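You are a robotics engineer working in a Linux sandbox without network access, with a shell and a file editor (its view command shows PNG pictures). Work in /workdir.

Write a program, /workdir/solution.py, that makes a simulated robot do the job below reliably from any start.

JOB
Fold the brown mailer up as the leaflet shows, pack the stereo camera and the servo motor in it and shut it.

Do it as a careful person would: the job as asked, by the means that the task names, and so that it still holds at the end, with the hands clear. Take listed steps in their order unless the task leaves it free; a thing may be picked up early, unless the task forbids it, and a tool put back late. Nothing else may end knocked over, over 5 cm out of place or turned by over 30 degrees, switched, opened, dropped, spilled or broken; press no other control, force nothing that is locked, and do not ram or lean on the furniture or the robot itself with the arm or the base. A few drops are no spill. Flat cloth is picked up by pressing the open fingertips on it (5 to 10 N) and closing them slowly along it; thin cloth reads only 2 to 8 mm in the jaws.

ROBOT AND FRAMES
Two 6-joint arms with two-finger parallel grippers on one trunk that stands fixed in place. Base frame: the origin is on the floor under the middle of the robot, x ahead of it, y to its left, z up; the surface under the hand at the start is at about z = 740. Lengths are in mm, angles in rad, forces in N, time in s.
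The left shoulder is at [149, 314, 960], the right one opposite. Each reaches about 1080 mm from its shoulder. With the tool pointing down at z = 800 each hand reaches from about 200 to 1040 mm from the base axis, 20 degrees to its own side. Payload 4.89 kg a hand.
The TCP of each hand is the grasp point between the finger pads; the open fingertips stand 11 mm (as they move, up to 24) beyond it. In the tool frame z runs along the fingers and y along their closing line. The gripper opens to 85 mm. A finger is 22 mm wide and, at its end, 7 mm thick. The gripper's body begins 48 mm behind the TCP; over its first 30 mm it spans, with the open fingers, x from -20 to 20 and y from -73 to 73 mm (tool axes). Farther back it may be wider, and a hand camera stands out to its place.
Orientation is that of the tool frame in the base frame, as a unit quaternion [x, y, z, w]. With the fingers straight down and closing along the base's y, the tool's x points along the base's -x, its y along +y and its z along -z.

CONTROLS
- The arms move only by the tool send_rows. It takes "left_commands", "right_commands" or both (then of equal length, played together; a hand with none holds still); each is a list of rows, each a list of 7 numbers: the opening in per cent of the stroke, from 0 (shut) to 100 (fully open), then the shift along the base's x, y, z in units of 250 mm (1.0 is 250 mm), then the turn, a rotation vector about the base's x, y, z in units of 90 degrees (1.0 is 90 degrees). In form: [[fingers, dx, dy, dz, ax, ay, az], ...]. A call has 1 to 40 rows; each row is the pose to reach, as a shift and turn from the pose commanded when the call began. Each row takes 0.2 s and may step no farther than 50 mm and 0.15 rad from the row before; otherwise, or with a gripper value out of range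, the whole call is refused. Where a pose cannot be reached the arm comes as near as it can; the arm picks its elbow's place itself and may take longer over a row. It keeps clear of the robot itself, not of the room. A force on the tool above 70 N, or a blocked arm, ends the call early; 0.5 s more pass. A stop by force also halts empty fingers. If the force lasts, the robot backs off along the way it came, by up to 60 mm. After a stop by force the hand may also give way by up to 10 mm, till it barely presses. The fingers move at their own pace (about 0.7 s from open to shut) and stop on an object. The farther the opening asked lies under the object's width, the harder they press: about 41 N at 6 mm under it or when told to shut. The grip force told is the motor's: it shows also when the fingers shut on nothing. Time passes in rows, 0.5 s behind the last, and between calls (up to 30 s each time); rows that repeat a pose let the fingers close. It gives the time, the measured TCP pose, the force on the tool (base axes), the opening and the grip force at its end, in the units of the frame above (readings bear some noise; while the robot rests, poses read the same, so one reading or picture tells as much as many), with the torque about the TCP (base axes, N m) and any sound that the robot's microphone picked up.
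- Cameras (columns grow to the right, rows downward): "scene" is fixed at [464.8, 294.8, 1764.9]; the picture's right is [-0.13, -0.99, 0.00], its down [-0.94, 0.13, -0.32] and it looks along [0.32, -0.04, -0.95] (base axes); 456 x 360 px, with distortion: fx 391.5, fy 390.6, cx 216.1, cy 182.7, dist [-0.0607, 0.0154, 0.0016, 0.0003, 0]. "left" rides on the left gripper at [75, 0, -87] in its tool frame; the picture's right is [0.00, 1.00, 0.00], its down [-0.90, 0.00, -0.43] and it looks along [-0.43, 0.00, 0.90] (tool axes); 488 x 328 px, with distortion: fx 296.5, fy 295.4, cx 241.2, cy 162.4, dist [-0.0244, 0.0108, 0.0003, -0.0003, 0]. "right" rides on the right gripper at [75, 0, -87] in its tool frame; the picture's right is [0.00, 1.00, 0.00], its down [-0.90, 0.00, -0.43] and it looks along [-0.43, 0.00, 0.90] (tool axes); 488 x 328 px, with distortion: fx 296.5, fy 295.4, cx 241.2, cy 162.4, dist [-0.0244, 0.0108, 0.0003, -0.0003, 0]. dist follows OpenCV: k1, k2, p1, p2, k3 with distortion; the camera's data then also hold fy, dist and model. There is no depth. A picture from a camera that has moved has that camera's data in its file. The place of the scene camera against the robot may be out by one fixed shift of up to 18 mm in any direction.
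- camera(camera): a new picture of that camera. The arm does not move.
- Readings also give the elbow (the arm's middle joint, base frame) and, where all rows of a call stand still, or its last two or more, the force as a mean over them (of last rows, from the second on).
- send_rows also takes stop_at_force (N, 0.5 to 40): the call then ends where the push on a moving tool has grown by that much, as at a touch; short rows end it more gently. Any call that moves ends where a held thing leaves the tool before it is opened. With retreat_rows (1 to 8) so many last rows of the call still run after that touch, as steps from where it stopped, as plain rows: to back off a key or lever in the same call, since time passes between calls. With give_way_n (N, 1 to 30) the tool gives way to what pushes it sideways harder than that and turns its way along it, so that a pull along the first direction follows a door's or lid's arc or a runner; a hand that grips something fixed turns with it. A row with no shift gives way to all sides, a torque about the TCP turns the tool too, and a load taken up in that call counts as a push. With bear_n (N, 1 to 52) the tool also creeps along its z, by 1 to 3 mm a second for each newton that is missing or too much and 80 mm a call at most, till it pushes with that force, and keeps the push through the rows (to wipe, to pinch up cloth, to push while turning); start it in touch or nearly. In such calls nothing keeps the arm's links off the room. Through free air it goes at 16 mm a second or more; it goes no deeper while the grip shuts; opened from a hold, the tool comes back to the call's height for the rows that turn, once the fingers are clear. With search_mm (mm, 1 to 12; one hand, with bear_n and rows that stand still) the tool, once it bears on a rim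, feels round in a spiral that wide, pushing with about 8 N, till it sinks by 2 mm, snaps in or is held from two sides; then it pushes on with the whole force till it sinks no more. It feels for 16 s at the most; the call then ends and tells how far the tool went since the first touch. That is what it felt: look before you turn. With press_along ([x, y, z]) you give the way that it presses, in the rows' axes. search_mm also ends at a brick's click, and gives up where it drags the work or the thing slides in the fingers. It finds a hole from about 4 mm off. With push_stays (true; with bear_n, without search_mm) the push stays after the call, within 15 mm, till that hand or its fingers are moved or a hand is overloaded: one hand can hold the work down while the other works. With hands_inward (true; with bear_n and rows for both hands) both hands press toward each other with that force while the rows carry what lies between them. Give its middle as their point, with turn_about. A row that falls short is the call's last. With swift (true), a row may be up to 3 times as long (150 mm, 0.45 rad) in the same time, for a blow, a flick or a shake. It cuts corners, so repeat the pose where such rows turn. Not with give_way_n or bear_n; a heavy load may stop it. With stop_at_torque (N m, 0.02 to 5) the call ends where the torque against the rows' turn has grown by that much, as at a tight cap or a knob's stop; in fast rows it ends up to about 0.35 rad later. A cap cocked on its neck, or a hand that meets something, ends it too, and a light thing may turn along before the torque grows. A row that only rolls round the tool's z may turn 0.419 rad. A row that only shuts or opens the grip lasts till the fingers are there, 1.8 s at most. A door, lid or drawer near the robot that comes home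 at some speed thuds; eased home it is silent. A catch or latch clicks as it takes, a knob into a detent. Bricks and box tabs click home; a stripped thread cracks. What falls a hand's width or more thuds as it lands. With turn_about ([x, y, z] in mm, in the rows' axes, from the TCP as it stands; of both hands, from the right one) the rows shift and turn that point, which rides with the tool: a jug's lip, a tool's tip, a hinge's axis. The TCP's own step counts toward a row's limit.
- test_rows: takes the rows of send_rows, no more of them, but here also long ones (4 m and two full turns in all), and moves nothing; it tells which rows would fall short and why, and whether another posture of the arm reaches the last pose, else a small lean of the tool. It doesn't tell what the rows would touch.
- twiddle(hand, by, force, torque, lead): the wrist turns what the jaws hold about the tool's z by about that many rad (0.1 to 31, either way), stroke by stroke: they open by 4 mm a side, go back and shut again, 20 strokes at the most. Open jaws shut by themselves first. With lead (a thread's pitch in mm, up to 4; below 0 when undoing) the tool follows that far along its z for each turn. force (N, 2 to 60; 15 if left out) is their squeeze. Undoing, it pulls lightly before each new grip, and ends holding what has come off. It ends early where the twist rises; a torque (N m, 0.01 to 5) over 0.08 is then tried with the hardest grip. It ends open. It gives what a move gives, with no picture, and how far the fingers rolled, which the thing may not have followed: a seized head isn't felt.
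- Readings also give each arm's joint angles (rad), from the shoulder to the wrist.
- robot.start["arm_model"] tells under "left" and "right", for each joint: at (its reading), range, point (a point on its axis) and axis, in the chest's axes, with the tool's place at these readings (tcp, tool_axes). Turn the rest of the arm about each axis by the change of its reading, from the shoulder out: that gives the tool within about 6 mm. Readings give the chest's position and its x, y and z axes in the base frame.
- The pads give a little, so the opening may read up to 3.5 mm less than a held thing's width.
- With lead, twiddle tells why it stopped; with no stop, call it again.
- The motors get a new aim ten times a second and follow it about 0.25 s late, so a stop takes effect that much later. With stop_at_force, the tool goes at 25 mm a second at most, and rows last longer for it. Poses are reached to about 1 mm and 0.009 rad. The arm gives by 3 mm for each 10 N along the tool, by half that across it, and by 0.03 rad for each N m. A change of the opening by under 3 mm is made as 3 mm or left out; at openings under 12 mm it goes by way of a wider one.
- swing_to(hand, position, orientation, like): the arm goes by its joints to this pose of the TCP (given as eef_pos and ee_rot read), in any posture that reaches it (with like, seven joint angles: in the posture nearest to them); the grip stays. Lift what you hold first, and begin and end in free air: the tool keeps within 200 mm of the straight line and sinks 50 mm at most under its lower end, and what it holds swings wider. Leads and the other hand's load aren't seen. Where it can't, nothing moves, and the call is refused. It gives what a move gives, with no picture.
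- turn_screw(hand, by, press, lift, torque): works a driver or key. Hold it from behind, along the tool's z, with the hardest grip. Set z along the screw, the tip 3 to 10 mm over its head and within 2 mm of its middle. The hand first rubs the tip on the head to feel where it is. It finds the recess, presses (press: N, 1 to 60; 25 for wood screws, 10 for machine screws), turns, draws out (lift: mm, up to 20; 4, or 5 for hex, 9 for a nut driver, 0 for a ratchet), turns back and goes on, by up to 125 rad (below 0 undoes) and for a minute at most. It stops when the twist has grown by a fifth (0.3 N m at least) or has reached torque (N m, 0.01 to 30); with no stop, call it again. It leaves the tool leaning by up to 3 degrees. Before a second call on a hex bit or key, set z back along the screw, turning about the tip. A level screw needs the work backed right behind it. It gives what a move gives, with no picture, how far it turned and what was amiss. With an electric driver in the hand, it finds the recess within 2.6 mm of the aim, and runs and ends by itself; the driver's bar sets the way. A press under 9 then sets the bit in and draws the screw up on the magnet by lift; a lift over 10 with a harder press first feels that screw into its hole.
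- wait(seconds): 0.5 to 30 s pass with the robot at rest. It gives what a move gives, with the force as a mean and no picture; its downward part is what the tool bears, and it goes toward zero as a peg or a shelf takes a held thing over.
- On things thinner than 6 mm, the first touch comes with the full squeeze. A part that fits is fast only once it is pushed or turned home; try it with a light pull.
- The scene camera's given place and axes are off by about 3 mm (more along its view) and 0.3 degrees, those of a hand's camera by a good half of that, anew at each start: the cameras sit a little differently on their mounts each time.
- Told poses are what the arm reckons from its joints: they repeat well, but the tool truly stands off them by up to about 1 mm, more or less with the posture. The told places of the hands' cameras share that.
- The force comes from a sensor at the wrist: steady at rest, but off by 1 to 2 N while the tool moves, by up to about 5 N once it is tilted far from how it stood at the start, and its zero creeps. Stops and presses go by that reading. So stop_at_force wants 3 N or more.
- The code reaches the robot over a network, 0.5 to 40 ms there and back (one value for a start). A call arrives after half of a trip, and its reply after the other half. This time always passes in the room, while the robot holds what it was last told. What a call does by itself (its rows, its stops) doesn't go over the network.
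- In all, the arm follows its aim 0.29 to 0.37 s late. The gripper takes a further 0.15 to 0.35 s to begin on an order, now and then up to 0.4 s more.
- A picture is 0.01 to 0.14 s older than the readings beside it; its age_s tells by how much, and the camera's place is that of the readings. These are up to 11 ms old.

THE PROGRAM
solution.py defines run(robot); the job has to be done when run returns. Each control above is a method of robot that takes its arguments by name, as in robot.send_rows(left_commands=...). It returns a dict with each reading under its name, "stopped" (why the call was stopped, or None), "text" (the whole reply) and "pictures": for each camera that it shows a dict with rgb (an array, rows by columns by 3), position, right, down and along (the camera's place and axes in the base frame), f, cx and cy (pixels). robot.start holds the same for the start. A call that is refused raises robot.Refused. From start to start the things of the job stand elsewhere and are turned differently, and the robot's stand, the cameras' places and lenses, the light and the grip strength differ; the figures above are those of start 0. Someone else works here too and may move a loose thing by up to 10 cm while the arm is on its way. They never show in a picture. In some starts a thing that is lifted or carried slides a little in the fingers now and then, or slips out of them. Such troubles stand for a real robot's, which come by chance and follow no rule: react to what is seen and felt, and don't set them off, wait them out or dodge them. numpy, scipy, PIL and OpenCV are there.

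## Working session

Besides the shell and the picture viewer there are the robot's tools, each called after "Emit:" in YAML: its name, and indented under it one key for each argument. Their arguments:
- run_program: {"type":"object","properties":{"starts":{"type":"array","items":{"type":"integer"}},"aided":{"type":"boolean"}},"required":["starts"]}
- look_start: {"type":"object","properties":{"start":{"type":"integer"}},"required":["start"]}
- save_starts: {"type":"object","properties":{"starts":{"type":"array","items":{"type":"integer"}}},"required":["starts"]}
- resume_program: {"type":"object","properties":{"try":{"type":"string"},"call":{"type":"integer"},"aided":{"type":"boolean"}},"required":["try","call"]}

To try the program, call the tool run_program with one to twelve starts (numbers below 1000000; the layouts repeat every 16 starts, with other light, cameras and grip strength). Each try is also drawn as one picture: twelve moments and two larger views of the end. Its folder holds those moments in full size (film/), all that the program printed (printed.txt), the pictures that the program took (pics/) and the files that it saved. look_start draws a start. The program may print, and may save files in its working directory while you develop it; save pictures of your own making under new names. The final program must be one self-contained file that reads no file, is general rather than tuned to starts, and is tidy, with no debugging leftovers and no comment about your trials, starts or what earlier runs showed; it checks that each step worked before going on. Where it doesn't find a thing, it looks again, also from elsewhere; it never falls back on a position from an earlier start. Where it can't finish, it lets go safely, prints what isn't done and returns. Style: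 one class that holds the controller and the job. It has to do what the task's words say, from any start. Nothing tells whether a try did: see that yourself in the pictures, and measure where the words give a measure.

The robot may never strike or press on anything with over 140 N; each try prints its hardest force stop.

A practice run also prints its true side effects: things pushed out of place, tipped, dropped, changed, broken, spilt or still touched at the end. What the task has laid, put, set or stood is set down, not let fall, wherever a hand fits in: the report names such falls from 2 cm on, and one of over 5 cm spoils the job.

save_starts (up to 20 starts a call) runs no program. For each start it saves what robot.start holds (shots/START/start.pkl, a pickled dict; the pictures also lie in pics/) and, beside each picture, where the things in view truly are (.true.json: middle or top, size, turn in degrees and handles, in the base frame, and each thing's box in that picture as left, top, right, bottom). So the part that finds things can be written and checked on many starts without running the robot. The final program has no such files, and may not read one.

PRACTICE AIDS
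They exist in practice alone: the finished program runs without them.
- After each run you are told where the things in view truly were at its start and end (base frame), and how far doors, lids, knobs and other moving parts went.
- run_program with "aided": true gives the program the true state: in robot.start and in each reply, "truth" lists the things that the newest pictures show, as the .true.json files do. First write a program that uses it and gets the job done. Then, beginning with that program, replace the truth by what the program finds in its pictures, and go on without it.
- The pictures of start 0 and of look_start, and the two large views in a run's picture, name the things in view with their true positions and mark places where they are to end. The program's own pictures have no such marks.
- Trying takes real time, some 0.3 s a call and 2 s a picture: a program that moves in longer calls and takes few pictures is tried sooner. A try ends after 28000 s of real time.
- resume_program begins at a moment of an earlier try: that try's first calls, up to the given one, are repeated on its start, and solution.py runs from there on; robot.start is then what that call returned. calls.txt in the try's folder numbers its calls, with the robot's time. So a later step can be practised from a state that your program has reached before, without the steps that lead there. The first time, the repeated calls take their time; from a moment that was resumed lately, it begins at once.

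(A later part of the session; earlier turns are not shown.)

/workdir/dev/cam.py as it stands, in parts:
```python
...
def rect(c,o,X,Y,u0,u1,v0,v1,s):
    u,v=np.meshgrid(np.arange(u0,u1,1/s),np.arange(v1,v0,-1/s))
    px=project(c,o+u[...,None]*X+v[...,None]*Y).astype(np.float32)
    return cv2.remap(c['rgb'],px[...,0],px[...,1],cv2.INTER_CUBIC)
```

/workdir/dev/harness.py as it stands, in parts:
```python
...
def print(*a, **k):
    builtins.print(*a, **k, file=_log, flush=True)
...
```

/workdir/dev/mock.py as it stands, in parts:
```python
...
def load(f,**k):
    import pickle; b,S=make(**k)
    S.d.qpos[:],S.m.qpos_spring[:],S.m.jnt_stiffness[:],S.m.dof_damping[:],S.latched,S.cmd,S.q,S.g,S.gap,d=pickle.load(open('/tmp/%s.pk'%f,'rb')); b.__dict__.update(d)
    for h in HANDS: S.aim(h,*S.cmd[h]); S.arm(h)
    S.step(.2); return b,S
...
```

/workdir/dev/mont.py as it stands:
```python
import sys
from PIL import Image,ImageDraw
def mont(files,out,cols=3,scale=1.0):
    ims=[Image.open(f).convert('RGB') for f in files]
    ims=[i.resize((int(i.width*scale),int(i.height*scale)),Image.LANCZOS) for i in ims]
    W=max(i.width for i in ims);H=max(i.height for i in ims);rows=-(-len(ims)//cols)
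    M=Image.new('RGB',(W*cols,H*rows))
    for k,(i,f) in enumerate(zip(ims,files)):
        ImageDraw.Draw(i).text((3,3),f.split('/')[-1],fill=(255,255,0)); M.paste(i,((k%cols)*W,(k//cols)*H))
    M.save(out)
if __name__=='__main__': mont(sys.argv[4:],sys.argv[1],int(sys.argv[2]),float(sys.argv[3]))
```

```bash
cd /workdir; cat src/d_fold.py src/f_shut.py
```

```text
    # ------------------------------------------------------------------ folding

    def panel(self, name, folds=None):
        """Where the points of a panel of the flat blank stand, with the creases as they are or at `folds`."""
        if name is None:
            return self.box
        parent, point, axis = CREASES[name]
        return self.panel(parent, folds) @ spin(axis, {**self.folds, **(folds or {})}[name], point)

    def pinch(self, hand, pose, to=0, gap=34, via=(), standoff=70):
        """Comes up along the fingers and shuts them on the card, or to the gap `to` as a loose fork."""
        self.travel(hand, pose @ shift(-standoff * W), gap, via)
        self.move({hand: [(pose, gap)]}, step=15)
        self.move({hand: [(pose, part) for part in np.linspace(gap, to, 5)[1:]] + [(pose, to)] * 3})

    def bend(self, hand, name, grasp, *stages, press=0.0, hold=0):
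        """Carries a panel in the fingers so that the creases go through the given angles."""
        way = []
        for stage in stages:
            count = int(np.ceil(max(abs(angle - self.folds[key]) for key, angle in stage.items()) / 6)) or 1
            start = dict(self.folds)
            for part in np.arange(1, count + 1) / count:
                self.folds.update({key: start[key] + part * (angle - start[key]) for key, angle in stage.items()})
                way.append((shift(-press * W) @ self.panel(name) @ grasp, self.gap[hand]))
        self.move({hand: way + way[-1:] * hold})

    def let_go(self, hand, gap=26, distance=80):
        self.grip(hand, gap)
        self.back_off(hand, distance)

    def bear_down(self, hand, newtons, free):
        """Sets the hand's height so that it pushes down with this force; `free` is its reading in free air."""
        for _ in range(4):
            missing = newtons - (self.force(hand) - free)[2]
            if abs(missing) < 0.25 * newtons:
                return
            self.move({hand: [(shift(-np.clip(missing / 3.5, -3, 3) * W) @ self.tips(hand), self.gap[hand])] * 2})

    def tip_up(self, hand, name, camera, angle=55, depth=13, via=()):
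        """Starts a flat flap with one hand: one fingertip bears on the crease, the other pad carries the edge up."""
        crease, out, length = flap(name)
        axis, heel = np.cross(out, W), crease - 1.5 * out + HALF_CARD * W
        span = length + 1.5 - FINGER

        def straddle(fold, height, slack):
            flat = frame(heel + (FINGER + (span + max(slack, 0)) / 2) * out, -W, camera)
            return self.box @ shift(height * W) @ spin(axis, 0.97 * fold - 2, heel) @ flat, span + slack

        self.travel(hand, *straddle(0, 70, 7), via)
        self.move({hand: [straddle(0, 4, 7)]}, step=15)
        self.move({hand: [straddle(0, -depth, 7)] * 2}, step=4)
        self.move({hand: [straddle(0, -depth, slack) for slack in (3, -1, -9, -9, -9, -9)]})
        arc = [straddle(fold, -depth, -9) for fold in (2, 4, 7, *np.linspace(10, angle, 12))]
        self.move({hand: arc + arc[-1:] * 10})
        self.move({hand: [straddle(fold, -depth, -9) for fold in np.linspace(angle, 24, 6)[1:]]
                   + [straddle(24, -7, 0), straddle(24, -2, 0), straddle(24, 2, 9), straddle(24, 5, 9), straddle(24, 65, 9)]})
        self.folds[name] = 0.34 * angle

    def scoop(self, hand, name, camera):
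        """Slides the lower finger under a started flap of the loose blank and pinches it by its edge."""
        crease, out, length = flap(name)
        edge = crease + length * (cos(self.folds[name]) * out + sin(self.folds[name]) * W)
        up, inward = cos(43) * out + sin(43) * W, cos(43) * W - sin(43) * out

        def jaws(ahead, height, gap):
            return self.box @ frame(edge - ahead * out + height * W - 11 * up + (gap / 2 - 1.5) * inward, -up, camera), gap

        self.travel(hand, *jaws(-25, 60, 24))
        self.move({hand: [jaws(-25, 0, 24), jaws(0, -1, 24)]}, step=8)
        self.move({hand: [jaws(0, 3, 24), jaws(0, 7, 17), jaws(0, 11, 10)] + [jaws(0, 14, 0)] * 4})
        self.box = self.box @ shift(length * (cos(self.folds[name]) - cos(43)) * out)
        self.folds[name] = 43
        grasp = frame(crease + (length - 11) * out, -out, camera)
        self.bend(hand, name, grasp, {name: 43})
        return grasp

    def shovel(self, hand, name, camera, grasp, to, via=()):
        """With the mailer held, the lower finger slides under a started flap and lifts it into the jaws."""
        crease, out, length = flap(name)
        inward, low = cos(52) * W - sin(52) * out, max(4.5, length * sin(self.folds[name]) - 13)

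        def lower_tip(distance, height):
            tip = crease + distance * out + height * W
            return self.box @ frame(tip + 20 * inward, -(cos(52) * out + sin(52) * W), camera), 40

        self.travel(hand, *lower_tip(length + 18, 55), via)
        self.folds[name] = 55
        goal, normal = self.panel(name) @ grasp, self.panel(name)[:3, 2]
        self.move({hand: [lower_tip(length + 13, low), lower_tip(length - 14, low), lower_tip(22, 17),
                          (shift(18.5 * normal) @ goal, 40)]}, step=8)
        self.move({hand: [(shift((gap - 3) / 2 * normal) @ goal, gap) for gap in (33, 26, 19, 12)] + [(goal, to)] * 4})

    def front_grasp(self, u, slant=0.0, camera=U, up=27):
        return frame((u, -54 - up, 0), (-sin(slant), cos(slant), 0), camera)

    def ear_grasp(self, side, wall, slant, out, up):
        s, t = SIDE[side], 1 if wall == "back" else -1
        return frame((s * (85 + out), t * (54 + up), 0), (-s * sin(slant), -t * cos(slant), 0), s * t * U)

    def hold_grasp(self, hand):
        return self.front_grasp(42 * SIDE[hand], 25 * SIDE[hand], SIDE[hand] * U)

    def hold_front(self, hand):
        """Takes over the front wall from the other hand.  Bearing on the table with it holds the mailer still."""
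        free = self.force(hand)
        self.pinch(hand, shift(-1 * W) @ self.panel("front") @ self.hold_grasp(hand), via=self.detour(hand), standoff=60)
        self.let_go(OTHER[hand])
        self.bear_down(hand, 9, free)

    def detour(self, hand, v=None):
        here = apply(np.linalg.inv(self.box), self.tips(hand)[:3, 3])
        return [apply(self.box, (SIDE[hand] * max(abs(here[0]), 130), here[1] if v is None else v, max(here[2], 125)))]

    def raise_front_wall(self):
        """One hand presses the base down, the other lifts the front wall by its edge, takes it and creases it."""
        crease, out, length = flap("front")
        pin = self.box @ frame((crease[0], 42, HALF_CARD), (-0.35, -0.42, -0.84), U + 0.6 * V)
        self.travel("right", shift(70 * W) @ pin, 0, self.detour("right"))
        self.move({"right": [(shift(4 * W) @ pin, 0)]}, step=15)
        free = self.force("right")
        self.move({"right": [(shift(-4 * W) @ pin, 0)] * 2}, step=3)
        self.bear_down("right", 16, free)

        def pad(fold, reach, height=0.0):
            tip = crease + reach * (cos(fold) * out + sin(fold) * W) + (height - min(fold / 3.5, 8)) * W
            return self.box @ frame(tip + 24 * (sin(12) * W - cos(12) * out), -(sin(12) * out + cos(12) * W), -U), 48

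        self.travel("left", *pad(0, length + 7, 70), self.detour("left"))
        self.move({"left": [pad(0, length + 7, 5)]}, step=15)
        self.move({"left": [pad(0, length + 7, -1), pad(0, length - 5, -1), pad(0, length - 5, -1)]}, step=2.5)
        self.move({"left": [pad(fold, length - 5 + fold / 15, -1) for fold in (2, 4, 7, *range(10, 56, 5), 55, 55, 55, 55)]
                   + [pad(35, length + 1, 6), pad(25, length + 16, 12), pad(25, length + 20, 35)]})
        self.folds["front"] = 17
        grasp = self.hold_grasp("left")
        self.shovel("left", "front", -U, grasp, 0)
        self.move({"right": [(shift(apply(self.box, (170, 0, 110))) @ shift(-pin[:3, 3]) @ pin, 0)]})
        self.bend("left", "front", grasp, {"front": 128}, hold=12)
        self.bend("left", "front", grasp, {"front": 68})

    def raise_back_wall(self, hand):
        ear = hand + " back ear"
        grasp = self.ear_grasp(hand, "back", 48, 20, 22)
        self.tip_up(hand, ear, -V, via=self.detour(hand))
        self.shovel(hand, ear, -V, grasp, 0)
        self.bend(hand, ear, grasp, {"back": 30, ear: 42}, {"back": 72, ear: 2}, {"back": 128, ear: -2}, press=1, hold=12)
        self.bend(hand, ear, grasp, {"back": 52, ear: 18})
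        self.let_go(hand)
        self.folds["back"] = 49

    def fold_front_ear(self, hand):
        ear, grasp = hand + " front ear", self.ear_grasp(hand, "front", 0, 37, 34)
        self.pinch(hand, self.panel(ear) @ grasp, 6, via=self.detour(hand), standoff=60)
        self.bend(hand, ear, grasp, {ear: 138}, hold=10)
        self.bend(hand, ear, grasp, {ear: 64})
        self.let_go(hand, 20)

    def fold_back_ear(self, hand):
        """The hand comes in more upright than the wall leans, which keeps the arm near the robot."""
        ear, grasp = hand + " back ear", self.ear_grasp(hand, "back", 42, 29, 27)
        upright, pose = self.panel(ear, {"back": 72}) @ grasp, self.panel(ear) @ grasp
        pose[:3, :3] = upright[:3, :3]
        self.pinch(hand, pose, 20, 36, self.detour(hand), standoff=55)
        self.move({hand: [(upright, 13)] + [(upright, 6)] * 3})
        lean, self.folds["back"] = self.folds["back"], 72
        self.bend(hand, ear, grasp, {ear: 60}, {ear: 142, "back": lean}, hold=10)
        self.bend(hand, ear, grasp, {ear: 64})
        self.let_go(hand, 20)

    def raise_side(self, hand):
        s, inner, outer = SIDE[hand], hand + " inner", hand + " outer"
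        grasp = frame((183 * s, 0, 0), -s * U, -V)
        if self.folds[inner] < 10:
            self.tip_up(hand, inner, -V, 42, via=self.detour(hand))
        self.shovel(hand, inner, -V, grasp, 0, via=self.detour(hand))
        self.bend(hand, inner, grasp, {outer: 15, inner: 78}, hold=5)
        self.bend(hand, inner, grasp, {outer: 50, inner: 30}, {outer: 89, inner: 15}, hold=10)
        self.bend(hand, inner, grasp, {outer: 42, inner: 30})
        self.let_go(hand, 20, 60)

    def right_walls(self, hand):
        """The other hand stands the front wall up.  This one rights the back wall by the top of its ear and
        comes to rest on both ears of its side, which keeps both walls upright."""
        s, other, lean = SIDE[hand], OTHER[hand], self.folds["back"]
        self.bend(other, "front", self.hold_grasp(other), {"front": 90}, press=3)

        def on_ear(part, press):
            wall = lean + part * (90 - lean)
            up, inward = cos(wall) * V + sin(wall) * W, cos(wall) * W - sin(wall) * V
            corner = 54 * V + 46.2 * up + 40 * inward + s * (95 - 7 * part) * U + press * (0.48 * -inward - 0.88 * up)
            tilt, gap = 17 * part - 10, 13 if part > 0.45 else 0
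            ahead = -cos(tilt) * V - sin(tilt) * W
            return self.box @ frame(corner + (FINGER + gap / 2) * ahead, sin(tilt) * V - cos(tilt) * W, s * U), gap

        self.travel(hand, shift(60 * W) @ on_ear(0, 0)[0], 0, self.detour(hand))
        free = self.force(hand)
        self.move({hand: [on_ear(0, -4)]}, step=12)
        self.move({hand: [on_ear(0, 3)] + [on_ear(part, 4) for part in np.linspace(0, 1, 15)] + [on_ear(1, 4)]}, step=5)
        self.bear_down(hand, 18, free)
        self.folds["back"] = 90
        self.let_go(other)

    def astride(self, hand, u, w, gap, tilt=38, lean=0):
        """The jaws across a side wall, with the lowest corner of the inner pad at u and w."""
        s = SIDE[hand]
        along = spin(U, tilt)[:3, :3] @ (-s * sin(lean) * U - cos(lean) * W)
        corner = np.array([s * u, 0.8 * (tilt - 8), w + 11 * sin(tilt)])
        return self.box @ frame(corner + gap / 2 * (s * cos(lean) * U - sin(lean) * W), along, -V), gap

    def roll_side(self, hand):
        """Pushes the inner wall over the top and down into the mailer."""
        self.travel(hand, *self.astride(hand, 210, 104, 0, 8, 45), self.detour(hand))
        self.move({hand: [self.astride(hand, u, w, gap, 8, lean) for u, w, gap, lean in (
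            (185, 54, 0, 45), (160, 57, 0, 45), (130, 77, 0, 42), (88, 97, 0, 32), (66, 93, 0, 20), (56, 83, 20, 8))]}, step=8)
        self.move({hand: [self.astride(hand, *place) for place in (
            (54, 79, 38, 8, 4), (52, 75, 54, 10), (49, 55, 54, 20), (50, 43, 48, 27), (52, 29, 41, 34), (55, 20, 37), (58, 15, 33))]}, 5, 4)

    def seat_tabs(self, hand):
        """Squeezes the rolled wall together.  The inner pad then keeps the tabs over their slots while the palm
        presses the wall's top down until both click.  The hand ends up holding the mailer by this wall."""
        clicks = self.clicks
        self.move({hand: [self.astride(hand, u, 15 - (u - 60) / 5, 87 - u) for u in (60, 63, 66, 69, 72, 75)]})
        for out, deep in ((82.5, -13), (83.5, -17), (85, -20)):
            self.move({hand: [self.astride(hand, 85, 11, 0)] * 5 + [self.astride(hand, 78, 11, 21)] * 3
                       + [self.astride(hand, out, w, 21, 38, -5) for w in (10, 8, deep, deep, deep)]}, step=2)
            self.move({hand: [self.astride(hand, 77, 11, 21)]}, step=5)
            if self.clicks >= clicks + 2:
                self.move({hand: [self.astride(hand, 85, 9, 0)] * 5 + [self.astride(hand, 85, 6, 0)]})
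                return
        raise RuntimeError(f"the tabs of the {hand} side wall aren't in their slots")

    # ------------------------------------------------------------------ shutting

    def press_side(self, hand):
        """Holds the mailer down by the outer edge of a side wall's top, clear of the lid."""
        s = SIDE[hand]
        pose = self.box @ frame((s * (89.5 + 5.5 * cos(20)), -20, 60.5 - 5.5 * sin(20)), (-s * sin(20), 0, -cos(20)), s * U)
        self.travel(hand, shift(40 * W) @ pose, 0, self.detour(hand, -40))
        self.move({hand: [(shift(4 * W) @ pose, 0)]}, step=15)
        free = self.force(hand)
        self.move({hand: [(shift(-8 * W) @ pose, 0)] * 2}, step=3)
        self.bear_down(hand, 22, free)

    def fold_wing(self, hand):
        """Bends the wing forward from above, then squeezes it flat against the lid so that it stays square."""
        s, wing = SIDE[hand], hand + " wing"
        grasp = frame((s * 107, 182, 0), (-s * sin(15), -cos(15), 0), s * U)
        self.pinch(hand, self.panel(wing) @ grasp, 0, via=self.detour(hand), standoff=55)
        self.bend(hand, wing, grasp, {wing: 112}, hold=3)
        self.bend(hand, wing, grasp, {wing: 58})
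        self.let_go(hand, 20, 55)

        def clamp(u, gap, behind=2.0):
            return self.panel("lid") @ frame((s * u, 177, gap / 2 - HALF_CARD - behind), (-s * sin(60), -cos(60), 0), V), gap

        self.travel(hand, *clamp(135, 40, 7))
        self.move({hand: [clamp(100, 40, 7), clamp(70, 38, 4), clamp(50, 35)]}, step=6)
        self.move({hand: [clamp(48, gap, 0) for gap in (30, 26, 22, 18, 14)] + [clamp(48, 10, 0)] * 12})
        self.move({hand: [clamp(48, gap) for gap in (18, 26, 34)] + [clamp(70, 38, 4), clamp(125, 40, 7)]}, step=12)
        self.folds[wing] = 87

    def fold_tuck_flap(self, hand):
        grasp = frame((25 * SIDE[hand], 248, 0), -V, SIDE[hand] * U)
        self.pinch(hand, self.panel("tuck") @ grasp, 0, standoff=45,
                   via=[apply(self.box, (140 * SIDE[hand], 54, 235))])
        self.bend(hand, "tuck", grasp, {"tuck": 40, "lid": -22}, {"tuck": 88, "lid": -25}, hold=6)
        self.bend(hand, "tuck", grasp, {"tuck": 47, "lid": -5})
        self.let_go(hand, 20, 45)

    def on_card(self, name, v, lid, tuck=90):
        """A point on the outside of the lid or the tuck flap, in the mailer's frame."""
        return apply(np.linalg.inv(self.box) @ self.panel(name, {"lid": lid, "tuck": tuck}), (0, v, -HALF_CARD))

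    def fingertips(self, hand, back, front):
        """The hand with the inner edges of its fingertips at these two points."""
        return self.box @ frame((back + front) / 2, np.cross(U, front - back), SIDE[hand] * U), np.linalg.norm(front - back)

    def shut_lid(self, hand):
        """The front finger folds the tuck flap into the jaws; both fingers carry it down behind the front wall;
        then the front finger lets go and the back one takes the lid the rest of the way."""
        def folding(tuck, gap):
            front = self.on_card("tuck", 259, 0, tuck)
            return self.fingertips(hand, front + gap * np.array([0, cos(30), -sin(30)]), front)

        def carrying(lid, tuck, deep):
            return self.fingertips(hand, self.on_card("lid", 217.5 - deep, lid), self.on_card("tuck", 217.5 + deep, lid, tuck))

        def finishing(lid, lean, gap):
            back = self.on_card("lid", 192, lid)
            return self.fingertips(hand, back, back + gap * np.array([0, -cos(lean), -sin(lean)]))

        pose, gap = folding(25, 60)
        self.travel(hand, shift(30 * W) @ pose, gap, [self.tips(hand)[:3, 3] + 25 * W])
        self.move({hand: [(pose, gap)]}, step=12)
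        self.move({hand: [folding(tuck, min(60, 60 - 0.45 * (tuck - 90))) for tuck in range(30, 121, 5)] + [carrying(0, 120, 41.5)] * 3})
        self.move({hand: [carrying(lid, 120, 41.5 - lid * 0.27) for lid in range(3, 52, 3)]})
        self.move({hand: [carrying(lid, tuck, 27) for lid, tuck in ((55, 120), (58, 119), (61, 117), (64, 114), (67, 110), (70, 106), (72, 103))]}, step=4)
        self.move({hand: [finishing(73, 25, 48), finishing(76, 12, 55), finishing(80, 0, 55), finishing(90, -8, 55)]}, step=4)
        self.folds.update(lid=90, tuck=90)

    def press_lid(self, hand):
        top = self.box @ frame(self.on_card("lid", 207, 90), -W, SIDE[hand] * U)
        self.move({hand: [(shift(18 * W) @ self.tips(hand), self.gap[hand])] + [(shift(18 * W) @ top, 0)] * 4})
        self.move({hand: [(shift(-5 * W) @ top, 0)] * 15}, step=4)
        self.move({hand: [(shift(60 * W) @ top, 0)]}, step=10)
```

```bash
cd /workdir; cat dev/harness.py dev/build.py dev/cam.py dev/s1.py dev/s3.py dev/s5.py; cat dev/last.sh dev/pm.sh
```

```text
# ======================================================================= dev harness
import builtins, pickle, base64, traceback, time as _time
np.set_printoptions(precision=1, suppress=True, linewidth=200)
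_log = open('log.txt', 'w')
def print(*a, **k):
    builtins.print(*a, **k, file=_log, flush=True)
SHORT = {n: ''.join(w[0] for w in n.split()) for n in CREASES}
TRUE = {'front wall': 'front', 'back wall': 'back', 'lid': 'lid', 'tuck flap': 'tuck'}
for _s in HANDS:
    for _a, _b in (('front ear', 'front ear'), ('back ear', 'back ear'), ('outer wall', 'outer'), ('wall top', 'top'), ('inner wall', 'inner'), ('lid wing', 'wing')):
        TRUE[f'{_s} {_a}'] = f'{_s} {_b}'
DEFAULTS = {'clicks': 0}
class Counted:
    def __init__(s, robot, n):
        s._r, s.n, s.start, s.Refused, s.truth = robot, n, dict(robot.start), robot.Refused, {}
        s.note(robot.start)
    def note(s, rep):
        t = rep.get('truth')
        if t:
            s.seen = {x['name']: x for x in (t.get('things', t) if isinstance(t, dict) else t)}
            s.truth.update(s.seen)
    def __getattr__(s, name):
        f = getattr(s._r, name)
        def call(**k):
            rep = f(**k); s.n += 1; s.note(rep)
            more = [l for l in rep.get('text', '').split('\n') if l and not l.startswith(('left_', 'right_', 'chest', 'time_s', 'left joints', 'right joints'))]
            if name != 'camera' and more and not (len(more) == 1 and 'mean' in more[0]): print('   [%d]' % s.n, ' | '.join(more)[:260])
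            return rep
        return call
class Dev(MailerPacker):
    verbose = False
    def stage(s, name):
        if s.skip and s.skip != name: return False
        s.skip = None
        if name == STOP: raise StopIteration
        pickle.dump((s.robot.n, {k: v for k, v in s.__dict__.items() if k not in ('robot', 'skip', 'verbose')} | {'now': {k: v for k, v in s.now.items() if k != 'pictures'}}, s.robot.truth), open('state_%s.pk' % name, 'wb'))
        print('== %s call %d t %.0f' % (name, s.robot.n, s.now['time_s']))
        return True
    def true_box(s):
        t = s.robot.truth['brown mailer']
        return shift(*t['centre'][:2], s.table + HALF_CARD) @ spin(W, t['yaw'])
    def true_folds(s):
        return {TRUE[n[13:]]: t['now'] for n, t in s.robot.seen.items() if n[13:] in TRUE}
    def tell(s, tag='', cam='scene'):
        s.robot.camera(camera=cam); s.told(tag)
    def told(s, tag=''):
        if 'brown mailer' not in s.robot.truth: return
        D = np.linalg.inv(s.box) @ s.true_box(); t = s.robot.truth['brown mailer']
        print('  T', tag, ' '.join('%s%d' % (SHORT[k], a) for k, a in sorted(s.true_folds().items()) if abs(a) > 2), '| d', D[:2, 3], '%.0f' % np.degrees(np.arctan2(D[1, 0], D[0, 0])),
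              'z%.0f tilt%s' % (t['centre'][2], t.get('tilt')), '' if 'brown mailer' in s.robot.seen else 'UNSEEN', *s.hands())
    def hands(s, which=None):
        return ['%s%s g%.1f/%.0f' % (h[0].upper(), (s.box[:3, :3].T @ s.force(h)).round(0), s.now[h + '_finger_gap'], s.now[h + '_gripper_force']) for h in which or HANDS if which or np.linalg.norm(s.force(h)) > 1.5]
    def move(s, ways, *a, **k):
        r = super().move(ways, *a, **k)
        if s.verbose:
            print('   m%d' % s.robot.n, *[apply(np.linalg.inv(s.box), s.tips(h)[:3, 3]) for h in ways], *s.hands(ways), *[x for x in s.hands() if x[0].lower() not in [h[0] for h in ways]])
        return r
    def peek(s, hand, eye, at, down=-W, via=()):
        """aim a hand camera (box frame)"""
        eye, at = apply(s.box, eye), apply(s.box, at)
        along = unit(at - eye); dn = s.box[:3, :3] @ np.array(down, float); dn = unit(dn - along * (dn @ along))
        R = np.column_stack([np.cross(dn, along), dn, along]) @ np.array([[0, 1, 0], [-.903, 0, -.43], [-.43, 0, .903]])
        P = shift(eye - R @ [75, 0, -87]); P[:3, :3] = Rotation.from_matrix(R).as_matrix()
        s.travel(hand, P @ shift(tip_reach(s.gap[hand]) * W), s.gap[hand], via)
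def run(robot):
    n, state, truth = pickle.loads(base64.b64decode(STATE)) if STATE else (0, None, {})
    r = Counted(robot, n)
    if state:
        r.truth = {**truth, **r.truth}; r.seen = r.truth
        b = Dev.__new__(Dev); b.__dict__.update(DEFAULTS); b.__dict__.update(state); b.robot = r
    else:
        b = Dev(r)
    b.skip = RESUME
    try:
        script(b)
        b.skip = None; b.stage('end')
    except StopIteration:
        b.skip = None; globals()['STOP'] = None; b.stage(_STOP)
    except Exception:
        print(traceback.format_exc()[-900:])
#!/usr/bin/env python3
"""build.py                      -> final solution.py
   build.py script.py [run stage] [-stop]  -> dev solution.py"""
import sys, glob, pickle, base64
src = ''.join(open(f).read() for f in sorted(glob.glob('/workdir/src/*.py'))).rstrip() + '\n'
args = [a for a in sys.argv[1:] if not a.startswith('-')]; stop = [a[1:] for a in sys.argv[1:] if a.startswith('-')]
if args:
    src += open('/workdir/dev/harness.py').read() + open(args[0]).read()
    state, resume = '', None
    if len(args) > 1:
        d = glob.glob('/workdir/runs/%03d_*' % int(args[1]))[0]; resume = args[3] if len(args) > 3 else args[2]
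        raw = open('%s/state_%s.pk' % (d, args[2]), 'rb').read(); state = base64.b64encode(raw).decode()
        print('resume try', d.split('/')[-1], 'call', pickle.loads(raw)[0])
    src += '\nSTATE = %r\nRESUME = %r\nSTOP = _STOP = %r\n' % (state, resume, stop[0] if stop else None)
compile(src, 'solution.py', 'exec')
open('/workdir/solution.py', 'w').write(src)
import numpy as np, json, cv2
from PIL import Image
def load(f):
    d=json.load(open(f.replace('.png','.json'))); d={k:(np.array(v) if isinstance(v,list) else v) for k,v in d.items()}; d['rgb']=np.array(Image.open(f).convert('RGB')); return d
def project(c,P):
    d=np.asarray(P,float)-c['position']; z=d@c['along']; x=d@c['right']/z; y=d@c['down']/z
    k1,k2,p1,p2,k3=c['dist']; r2=x*x+y*y; k=1+k1*r2+k2*r2*r2+k3*r2**3
    return np.stack([c['cx']+c['f']*(x*k+2*p1*x*y+p2*(r2+2*x*x)),c['cy']+c['fy']*(y*k+p1*(r2+2*y*y)+2*p2*x*y)],-1)
def rect(c,o,X,Y,u0,u1,v0,v1,s):
    u,v=np.meshgrid(np.arange(u0,u1,1/s),np.arange(v1,v0,-1/s))
    px=project(c,o+u[...,None]*X+v[...,None]*Y).astype(np.float32)
    return cv2.remap(c['rgb'],px[...,0],px[...,1],cv2.INTER_CUBIC)
def look(b,tag,cam='scene'):
    b.tell(tag,cam); b.box=b.true_box()
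def script(b):
    spot = shift(420, 15, 741.5) @ spin(W, -90)
    b.verbose = True
    if b.stage('slide'):
        b.bend('left','left inner',b.g,{'left inner':75})
        start=b.box; way=[]; rot=turn_between(start,spot)
        for p in np.linspace(0,1,30)[1:]:
            b.box=shift(start[:3,3]+p*(spot-start)[:3,3])@spin(W,np.degrees(rot[2])*p)@shift(-start[:3,3])@start
            way.append((b.panel('left inner')@b.g,0))
        b.move({'left':way})
        b.bend('left','left inner',b.g,{'left inner':43}); b.let_go('left',20); look(b,'left'); b.folds['left inner']=30
    if b.stage('front'):
        b.raise_front_wall(); look(b,'front')
    if b.stage('hold'):
        b.hold_front('right'); look(b,'hold')
    if b.stage('back'):
        b.raise_back_wall('left'); look(b,'back')
    b.verbose=False
    if b.stage('lbe'):
        b.fold_back_ear('left'); b.tell('lbe')
    if b.stage('lfe'):
        b.fold_front_ear('left'); b.tell('lfe')
    if b.stage('swap'):
        b.hold_front('left'); b.tell('swap')
    if b.stage('rfe'):
        b.fold_front_ear('right'); b.tell('rfe')
    if b.stage('rbe'):
        b.fold_back_ear('right'); b.tell('rbe')
    b.verbose=True
    if b.stage('rside'):
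        b.raise_side('right'); b.tell('rside')
    b.verbose=False
    if b.stage('swap2'):
        b.hold_front('right'); b.tell('swap')
    if b.stage('lside'):
        b.raise_side('left'); b.tell('lside')
def look(b,tag,cam='scene'):
    b.tell(tag,cam); b.box=b.true_box()
def film(b,cam):
    old=b.move
    def move(ways,*a,**k):
        r=old(ways,*a,**k)
        b.robot.camera(camera=cam); f=b.true_folds(); print('     ',[f.get(cam+' '+n) for n in ('outer','top','inner')],(np.linalg.inv(b.box)@b.true_box())[:2,3])
        return r
    b.move=move
def script(b):
    b.verbose=True
    if b.stage('roll'):
        look(b,'')
        film(b,'right'); b.roll_side('right'); del b.move
    if b.stage('rlock'):
        film(b,'right'); b.seat_tabs('right'); del b.move
    if b.stage('lroll'):
        b.back_off('left',80); look(b,'')
        film(b,'left'); b.roll_side('left'); del b.move
    if b.stage('llock'):
        film(b,'left'); b.seat_tabs('left'); del b.move
    if b.stage('clear'):
        for h in HANDS: b.let_go(h,24,90)
        b.move({h:[(shift(b.box[:3,:3]@(120*SIDE[h],40,60))@b.tips(h),24)] for h in HANDS}); look(b,'clear')
def look(b,tag,cam='scene'):
    b.tell(tag,cam); b.box=b.true_box()
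def film(b,cam):
    old=b.move
    def move(ways,*a,**k):
        r=old(ways,*a,**k)
        b.robot.camera(camera=cam); f=b.true_folds(); print('     ',b.robot.n,[f.get(n) for n in ('lid','tuck','left wing','right wing')],(np.linalg.inv(b.box)@b.true_box())[:2,3])
        return r
    b.move=move
def script(b):
    b.verbose=True
    if b.stage('lpress'):
        look(b,''); b.folds.update(front=90,back=90); b.press_side('left')
    if b.stage('rwing'):
        film(b,'right'); b.fold_wing('right'); del b.move
    b.verbose=False
    if b.stage('rpress'):
        look(b,''); b.press_side('right'); b.back_off('left',70)
    if b.stage('lwing'):
        look(b,''); b.fold_wing('left')
    b.verbose=True
    if b.stage('tuck'):
        look(b,''); film(b,'left'); b.fold_tuck_flap('left'); del b.move
    if b.stage('shut'):
        look(b,''); film(b,'left'); b.shut_lid('left'); del b.move
    if b.stage('press'):
        film(b,'left'); b.press_lid('left'); del b.move
        b.back_off('right',80); b.robot.wait(seconds=10); b.tell('end','left'); b.tell('end')
#!/bin/bash
cat $(ls -d /workdir/runs/*/ | tail -1)log.txt | cut -c1-${1:-170}; tail -5 $(ls -d /workdir/runs/*/ | tail -1)printed.txt
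#!/bin/bash
# pm.sh pattern n cols scale : montage of last n pics of last run
d=$(ls -d /workdir/runs/*/ | tail -1); rm -f /workdir/pics/m.png
python /workdir/dev/mont.py /workdir/pics/m.png ${3:-3} ${4:-1.0} $(ls ${d}pics/*$1*.png | tail -${2:-6})
```

```bash
cd /workdir; ls shots/0 shots/0/pics; python -c "
import json;d=json.load(open('shots/0/pics/000_scene.true.json'))
t=d.get('things',d) if isinstance(d,dict) else d
for x in t: print(json.dumps(x)[:260])
" | grep -v 'mailer [a-z]* [a-z]*' ; ls runs | tail -30
```

```text
shots/0:
pics
start.pkl

shots/0/pics:
000_left.json
000_left.png
000_left.true.json
000_right.json
000_right.png
000_right.true.json
000_scene.json
000_scene.png
000_scene.true.json
{"name": "brown mailer", "centre": [744.0, 389.0, 741.0], "size": [176.0, 108.0, 3.0], "yaw": -136.0, "tilt": 0, "foot_top_z": [740.0, 743.0], "box": [129, 179, 206, 249]}
{"name": "stereo camera", "centre": [983.0, 435.0, 750.0], "size": [90.0, 34.0, 20.0], "yaw": 166.0, "tilt": 0, "foot_top_z": [740.0, 760.0], "box": [135, 120, 151, 150]}
{"name": "brown mailer inside", "top": [747.0, 386.0, 743.0], "size": [132.0, 81.0], "yaw": -136.0}
{"name": "servo motor", "centre": [622.0, 127.0, 749.0], "size": [54.0, 43.0, 18.0], "yaw": 145.0, "tilt": 0, "foot_top_z": [740.0, 758.0], "box": [263, 234, 281, 255]}
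010_start4
011_start4
012_start4
013_start4
014_start11
015_start11
016_start11
017_start11
018_start11
019_start11
020_start11
021_start11
022_start11
023_start11
024_start11
025_start11
026_start11
027_start11
028_start11
029_start11
030_start11
031_start11
032_start11
033_start11
034_start11
035_start11
036_start11
037_start11
038_start11
039_start11
```

View /workdir/shots/0/pics/000_scene.png

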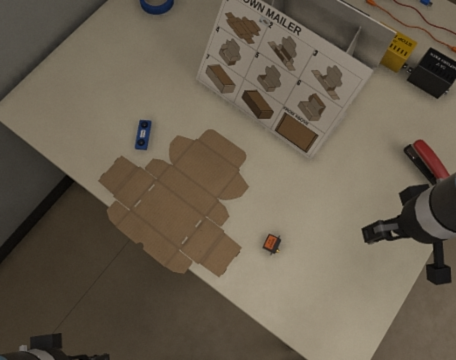

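```bash
cd /workdir; for d in runs/0[0-3]*; do echo -n "$(basename $d):$(ls $d/pics/*left.png 2>/dev/null| wc -l)/$(ls $d/pics/*right.png 2>/dev/null| wc -l)/$(ls $d/pics/*scene.png 2>/dev/null| wc -l) "; done; echo; ls runs/002*/pics runs/022*/pics | head -70 | tr '\n' ' '; python - <<'E'
import json,pickle
for n in (0,3,6):
    d=json.load(open(f'/workdir/shots/{n}/pics/000_scene.true.json'))
    t=d.get('things',d) if isinstance(d,dict) else d
    print(n,[(x['name'][13:],x['now']) for x in t if x.get('now')], [ (x['name'],x.get('centre'),x.get('size'),x.get('yaw')) for x in t if 'brown' not in x['name']])
for n in range(0,16,3):
    s=pickle.load(open(f'/workdir/shots/{n}/start.pkl','rb'))
    p=s['pictures']['left']
    import numpy as np
    from scipy.spatial.transform import Rotation as R
    M=R.from_quat(s['left_ee_rot']).as_matrix()
    print(n,(M.T@(np.array(p['position'])-s['left_eef_pos'])).round(1),(M.T@p['along']).round(2),p['f'],p['rgb'].shape, s['pictures']['scene']['f'])
E
```

```text
002_start4:11/1/1 003_start4:4/2/2 004_start4:7/1/1 005_start4:5/1/1 006_start4:1/1/1 007_start4:5/1/1 008_start4:2/0/0 009_start4:19/0/0 010_start4:17/0/0 011_start4:18/0/0 012_start4:22/1/1 013_start4:4/1/6 014_start11:1/1/6 015_start11:0/0/0 016_start11:8/0/0 017_start11:11/0/0 018_start11:0/0/5 019_start11:6/0/0 020_start11:17/0/0 021_start11:5/0/1 022_start11:1/0/7 023_start11:0/0/6 024_start11:4/4/4 025_start11:0/9/0 026_start11:0/11/0 027_start11:4/2/4 028_start11:0/7/2 029_start11:2/2/4 030_start11:0/15/0 031_start11:0/2/7 032_start11:8/8/8 033_start11:16/8/5 034_start11:0/15/0 035_start11:8/8/4 036_start11:9/11/4 037_start11:9/11/4 038_start11:19/11/7 039_start11:11/0/2 
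runs/002_start4/pics: 000_left.json 000_left.png 000_right.json 000_right.png 000_scene.json 000_scene.png 002_left.json 002_left.png 004_left.json 004_left.png 007_left.json 007_left.png 009_left.json 009_left.png 011_left.json 011_left.png 014_left.json 014_left.png 016_left.json 016_left.png 018_left.json 018_left.png 021_left.json 021_left.png 023_left.json 023_left.png  runs/022_start11/pics: 031_left.json 031_left.png 038_scene.json 038_scene.png 058_scene.json 058_scene.png 070_scene.json 070_scene.png 089_scene.json 089_scene.png 099_scene.json 099_scene.png 109_scene.json 109_scene.png 117_scene.json 117_scene.png 0 [] [('stereo camera', [983.0, 435.0, 750.0], [90.0, 34.0, 20.0], 166.0), ('servo motor', [622.0, 127.0, 749.0], [54.0, 43.0, 18.0], 145.0)]
3 [] [('stereo camera', [1046.0, 585.0, 750.0], [90.0, 34.0, 20.0], -145.0), ('servo motor', [476.0, 133.0, 749.0], [54.0, 43.0, 18.0], -83.0), ('stapler arm', [741.0, -234.0, 781.0], None, None)]
6 [] [('stereo camera', [1045.0, 99.0, 750.0], [90.0, 34.0, 20.0], 126.0), ('servo motor', [586.0, -41.0, 749.0], [54.0, 43.0, 18.0], 45.0), ('mailer leaflet', [757.0, -225.0, 873.0], [420.0, 193.0, 265.0], -169.0)]
0 [ 74.8   0.6 -87.9] [-0.43  0.    0.9 ] 296.5 (328, 488, 3) 391.5
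3 [ 75.2   0.  -87.9] [-0.43 -0.    0.9 ] 296.5 (328, 488, 3) 364.7
6 [ 74.7   0.  -87.7] [-0.43  0.    0.9 ] 296.5 (328, 488, 3) 458.1
9 [ 74.7  -0.2 -87.8] [-0.43  0.    0.9 ] 296.5 (328, 488, 3) 359.0
12 [ 75.    0.3 -87.8] [-0.43  0.    0.9 ] 296.5 (328, 488, 3) 404.6
15 [ 75.2   0.1 -87.8] [-0.43  0.    0.9 ] 296.5 (328, 488, 3) 314.7
```

```bash
cd /workdir; cat > src/c_see.py <<'E'
E
cat > /tmp/a.py <<'E'
import sys,pickle,cv2,numpy as np
sys.path.insert(0,'/workdir/dev')
from cam import *
out=[]
for n in range(16):
    s=pickle.load(open(f'/workdir/shots/{n}/start.pkl','rb')); c={k:np.array(v) if isinstance(v,list) else v for k,v in s['pictures']['scene'].items()}
    im=rect(c,np.array([0,0,740.]),np.array([0,-1,0.]),np.array([1,0,0.]),-800,600,100,1300,1/5).astype(float)
    im=cv2.GaussianBlur(im,(0,0),0.8)+1
    mid=im[40:200,80:200].reshape(-1,3); br=mid.sum(1); t=np.median(mid[br>np.percentile(br,60)],0)
    L=np.log(im/t); warm=L[...,0]-L[...,2]; green=L[...,1]-(L[...,0]+L[...,2])/2; light=L.mean(-1)
    print(n,t.round(), end=' | ')
    v=np.stack([np.clip(128+warm*600,0,255),np.clip(230+light*250,0,255),np.clip(128+green*1200,0,255)],-1).astype(np.uint8)
    out.append(np.hstack([v[...,0],v[...,1]]))
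m=np.vstack([np.hstack(out[i:i+3]) for i in (0,3,6,9)])
cv2.imwrite('/workdir/pics/m.png',m)
E
python /tmp/a.py
```

```text
0 [153. 143. 122.] | 1 [158. 143. 127.] | 2 [207. 193. 172.] | 3 [160. 151. 129.] | 4 [184. 174. 157.] | 5 [173. 162. 141.] | 6 [137. 129. 112.] | 7 [166. 159. 139.] | 8 [210. 199. 177.] | 9 [157. 145. 126.] | 10 [162. 153. 138.] | 11 [167. 157. 135.] | 12 [160. 144. 117.] | 13 [175. 168. 150.] | 14 [163. 163. 150.] | 15 [181. 172. 147.] | 
```

View /workdir/pics/m.png

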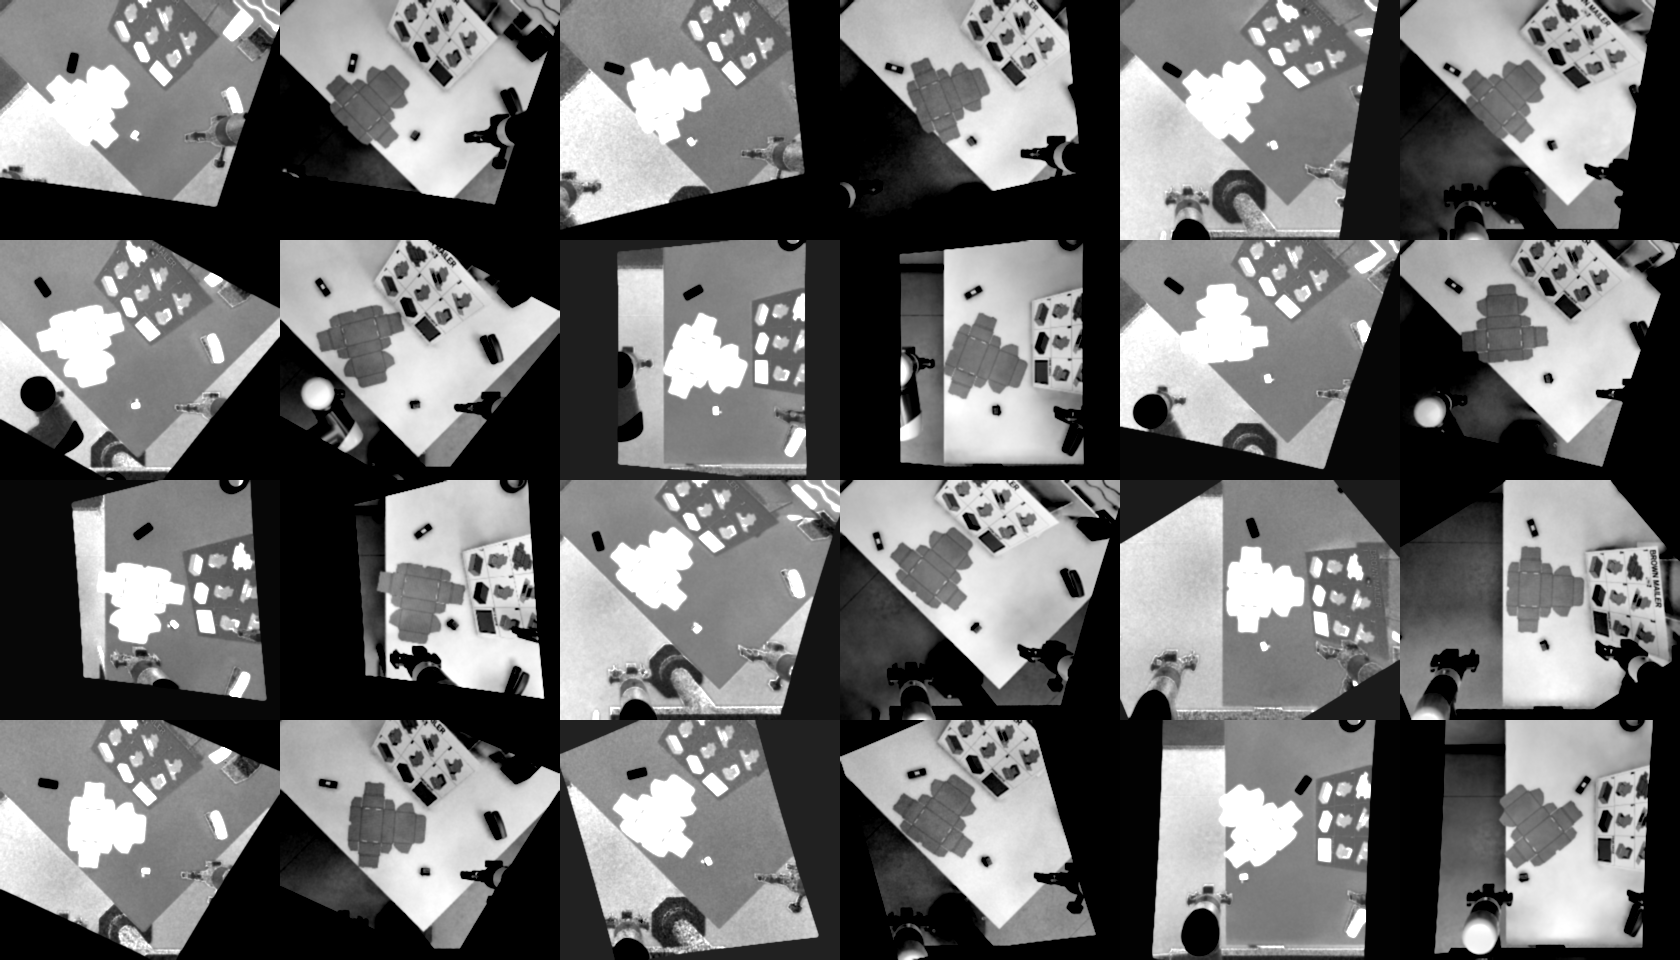

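```bash
cd /workdir; python dev/mont.py pics/m.png 3 1.0 runs/002_start4/pics/002_left.png runs/002_start4/pics/004_left.png runs/022_start11/pics/031_left.png $(ls runs/024*/pics/*right.png | head -1) $(ls runs/037*/pics/*left.png | head -1) $(ls runs/039*/pics/*left.png | tail -1)
```

```text
(no output)
```

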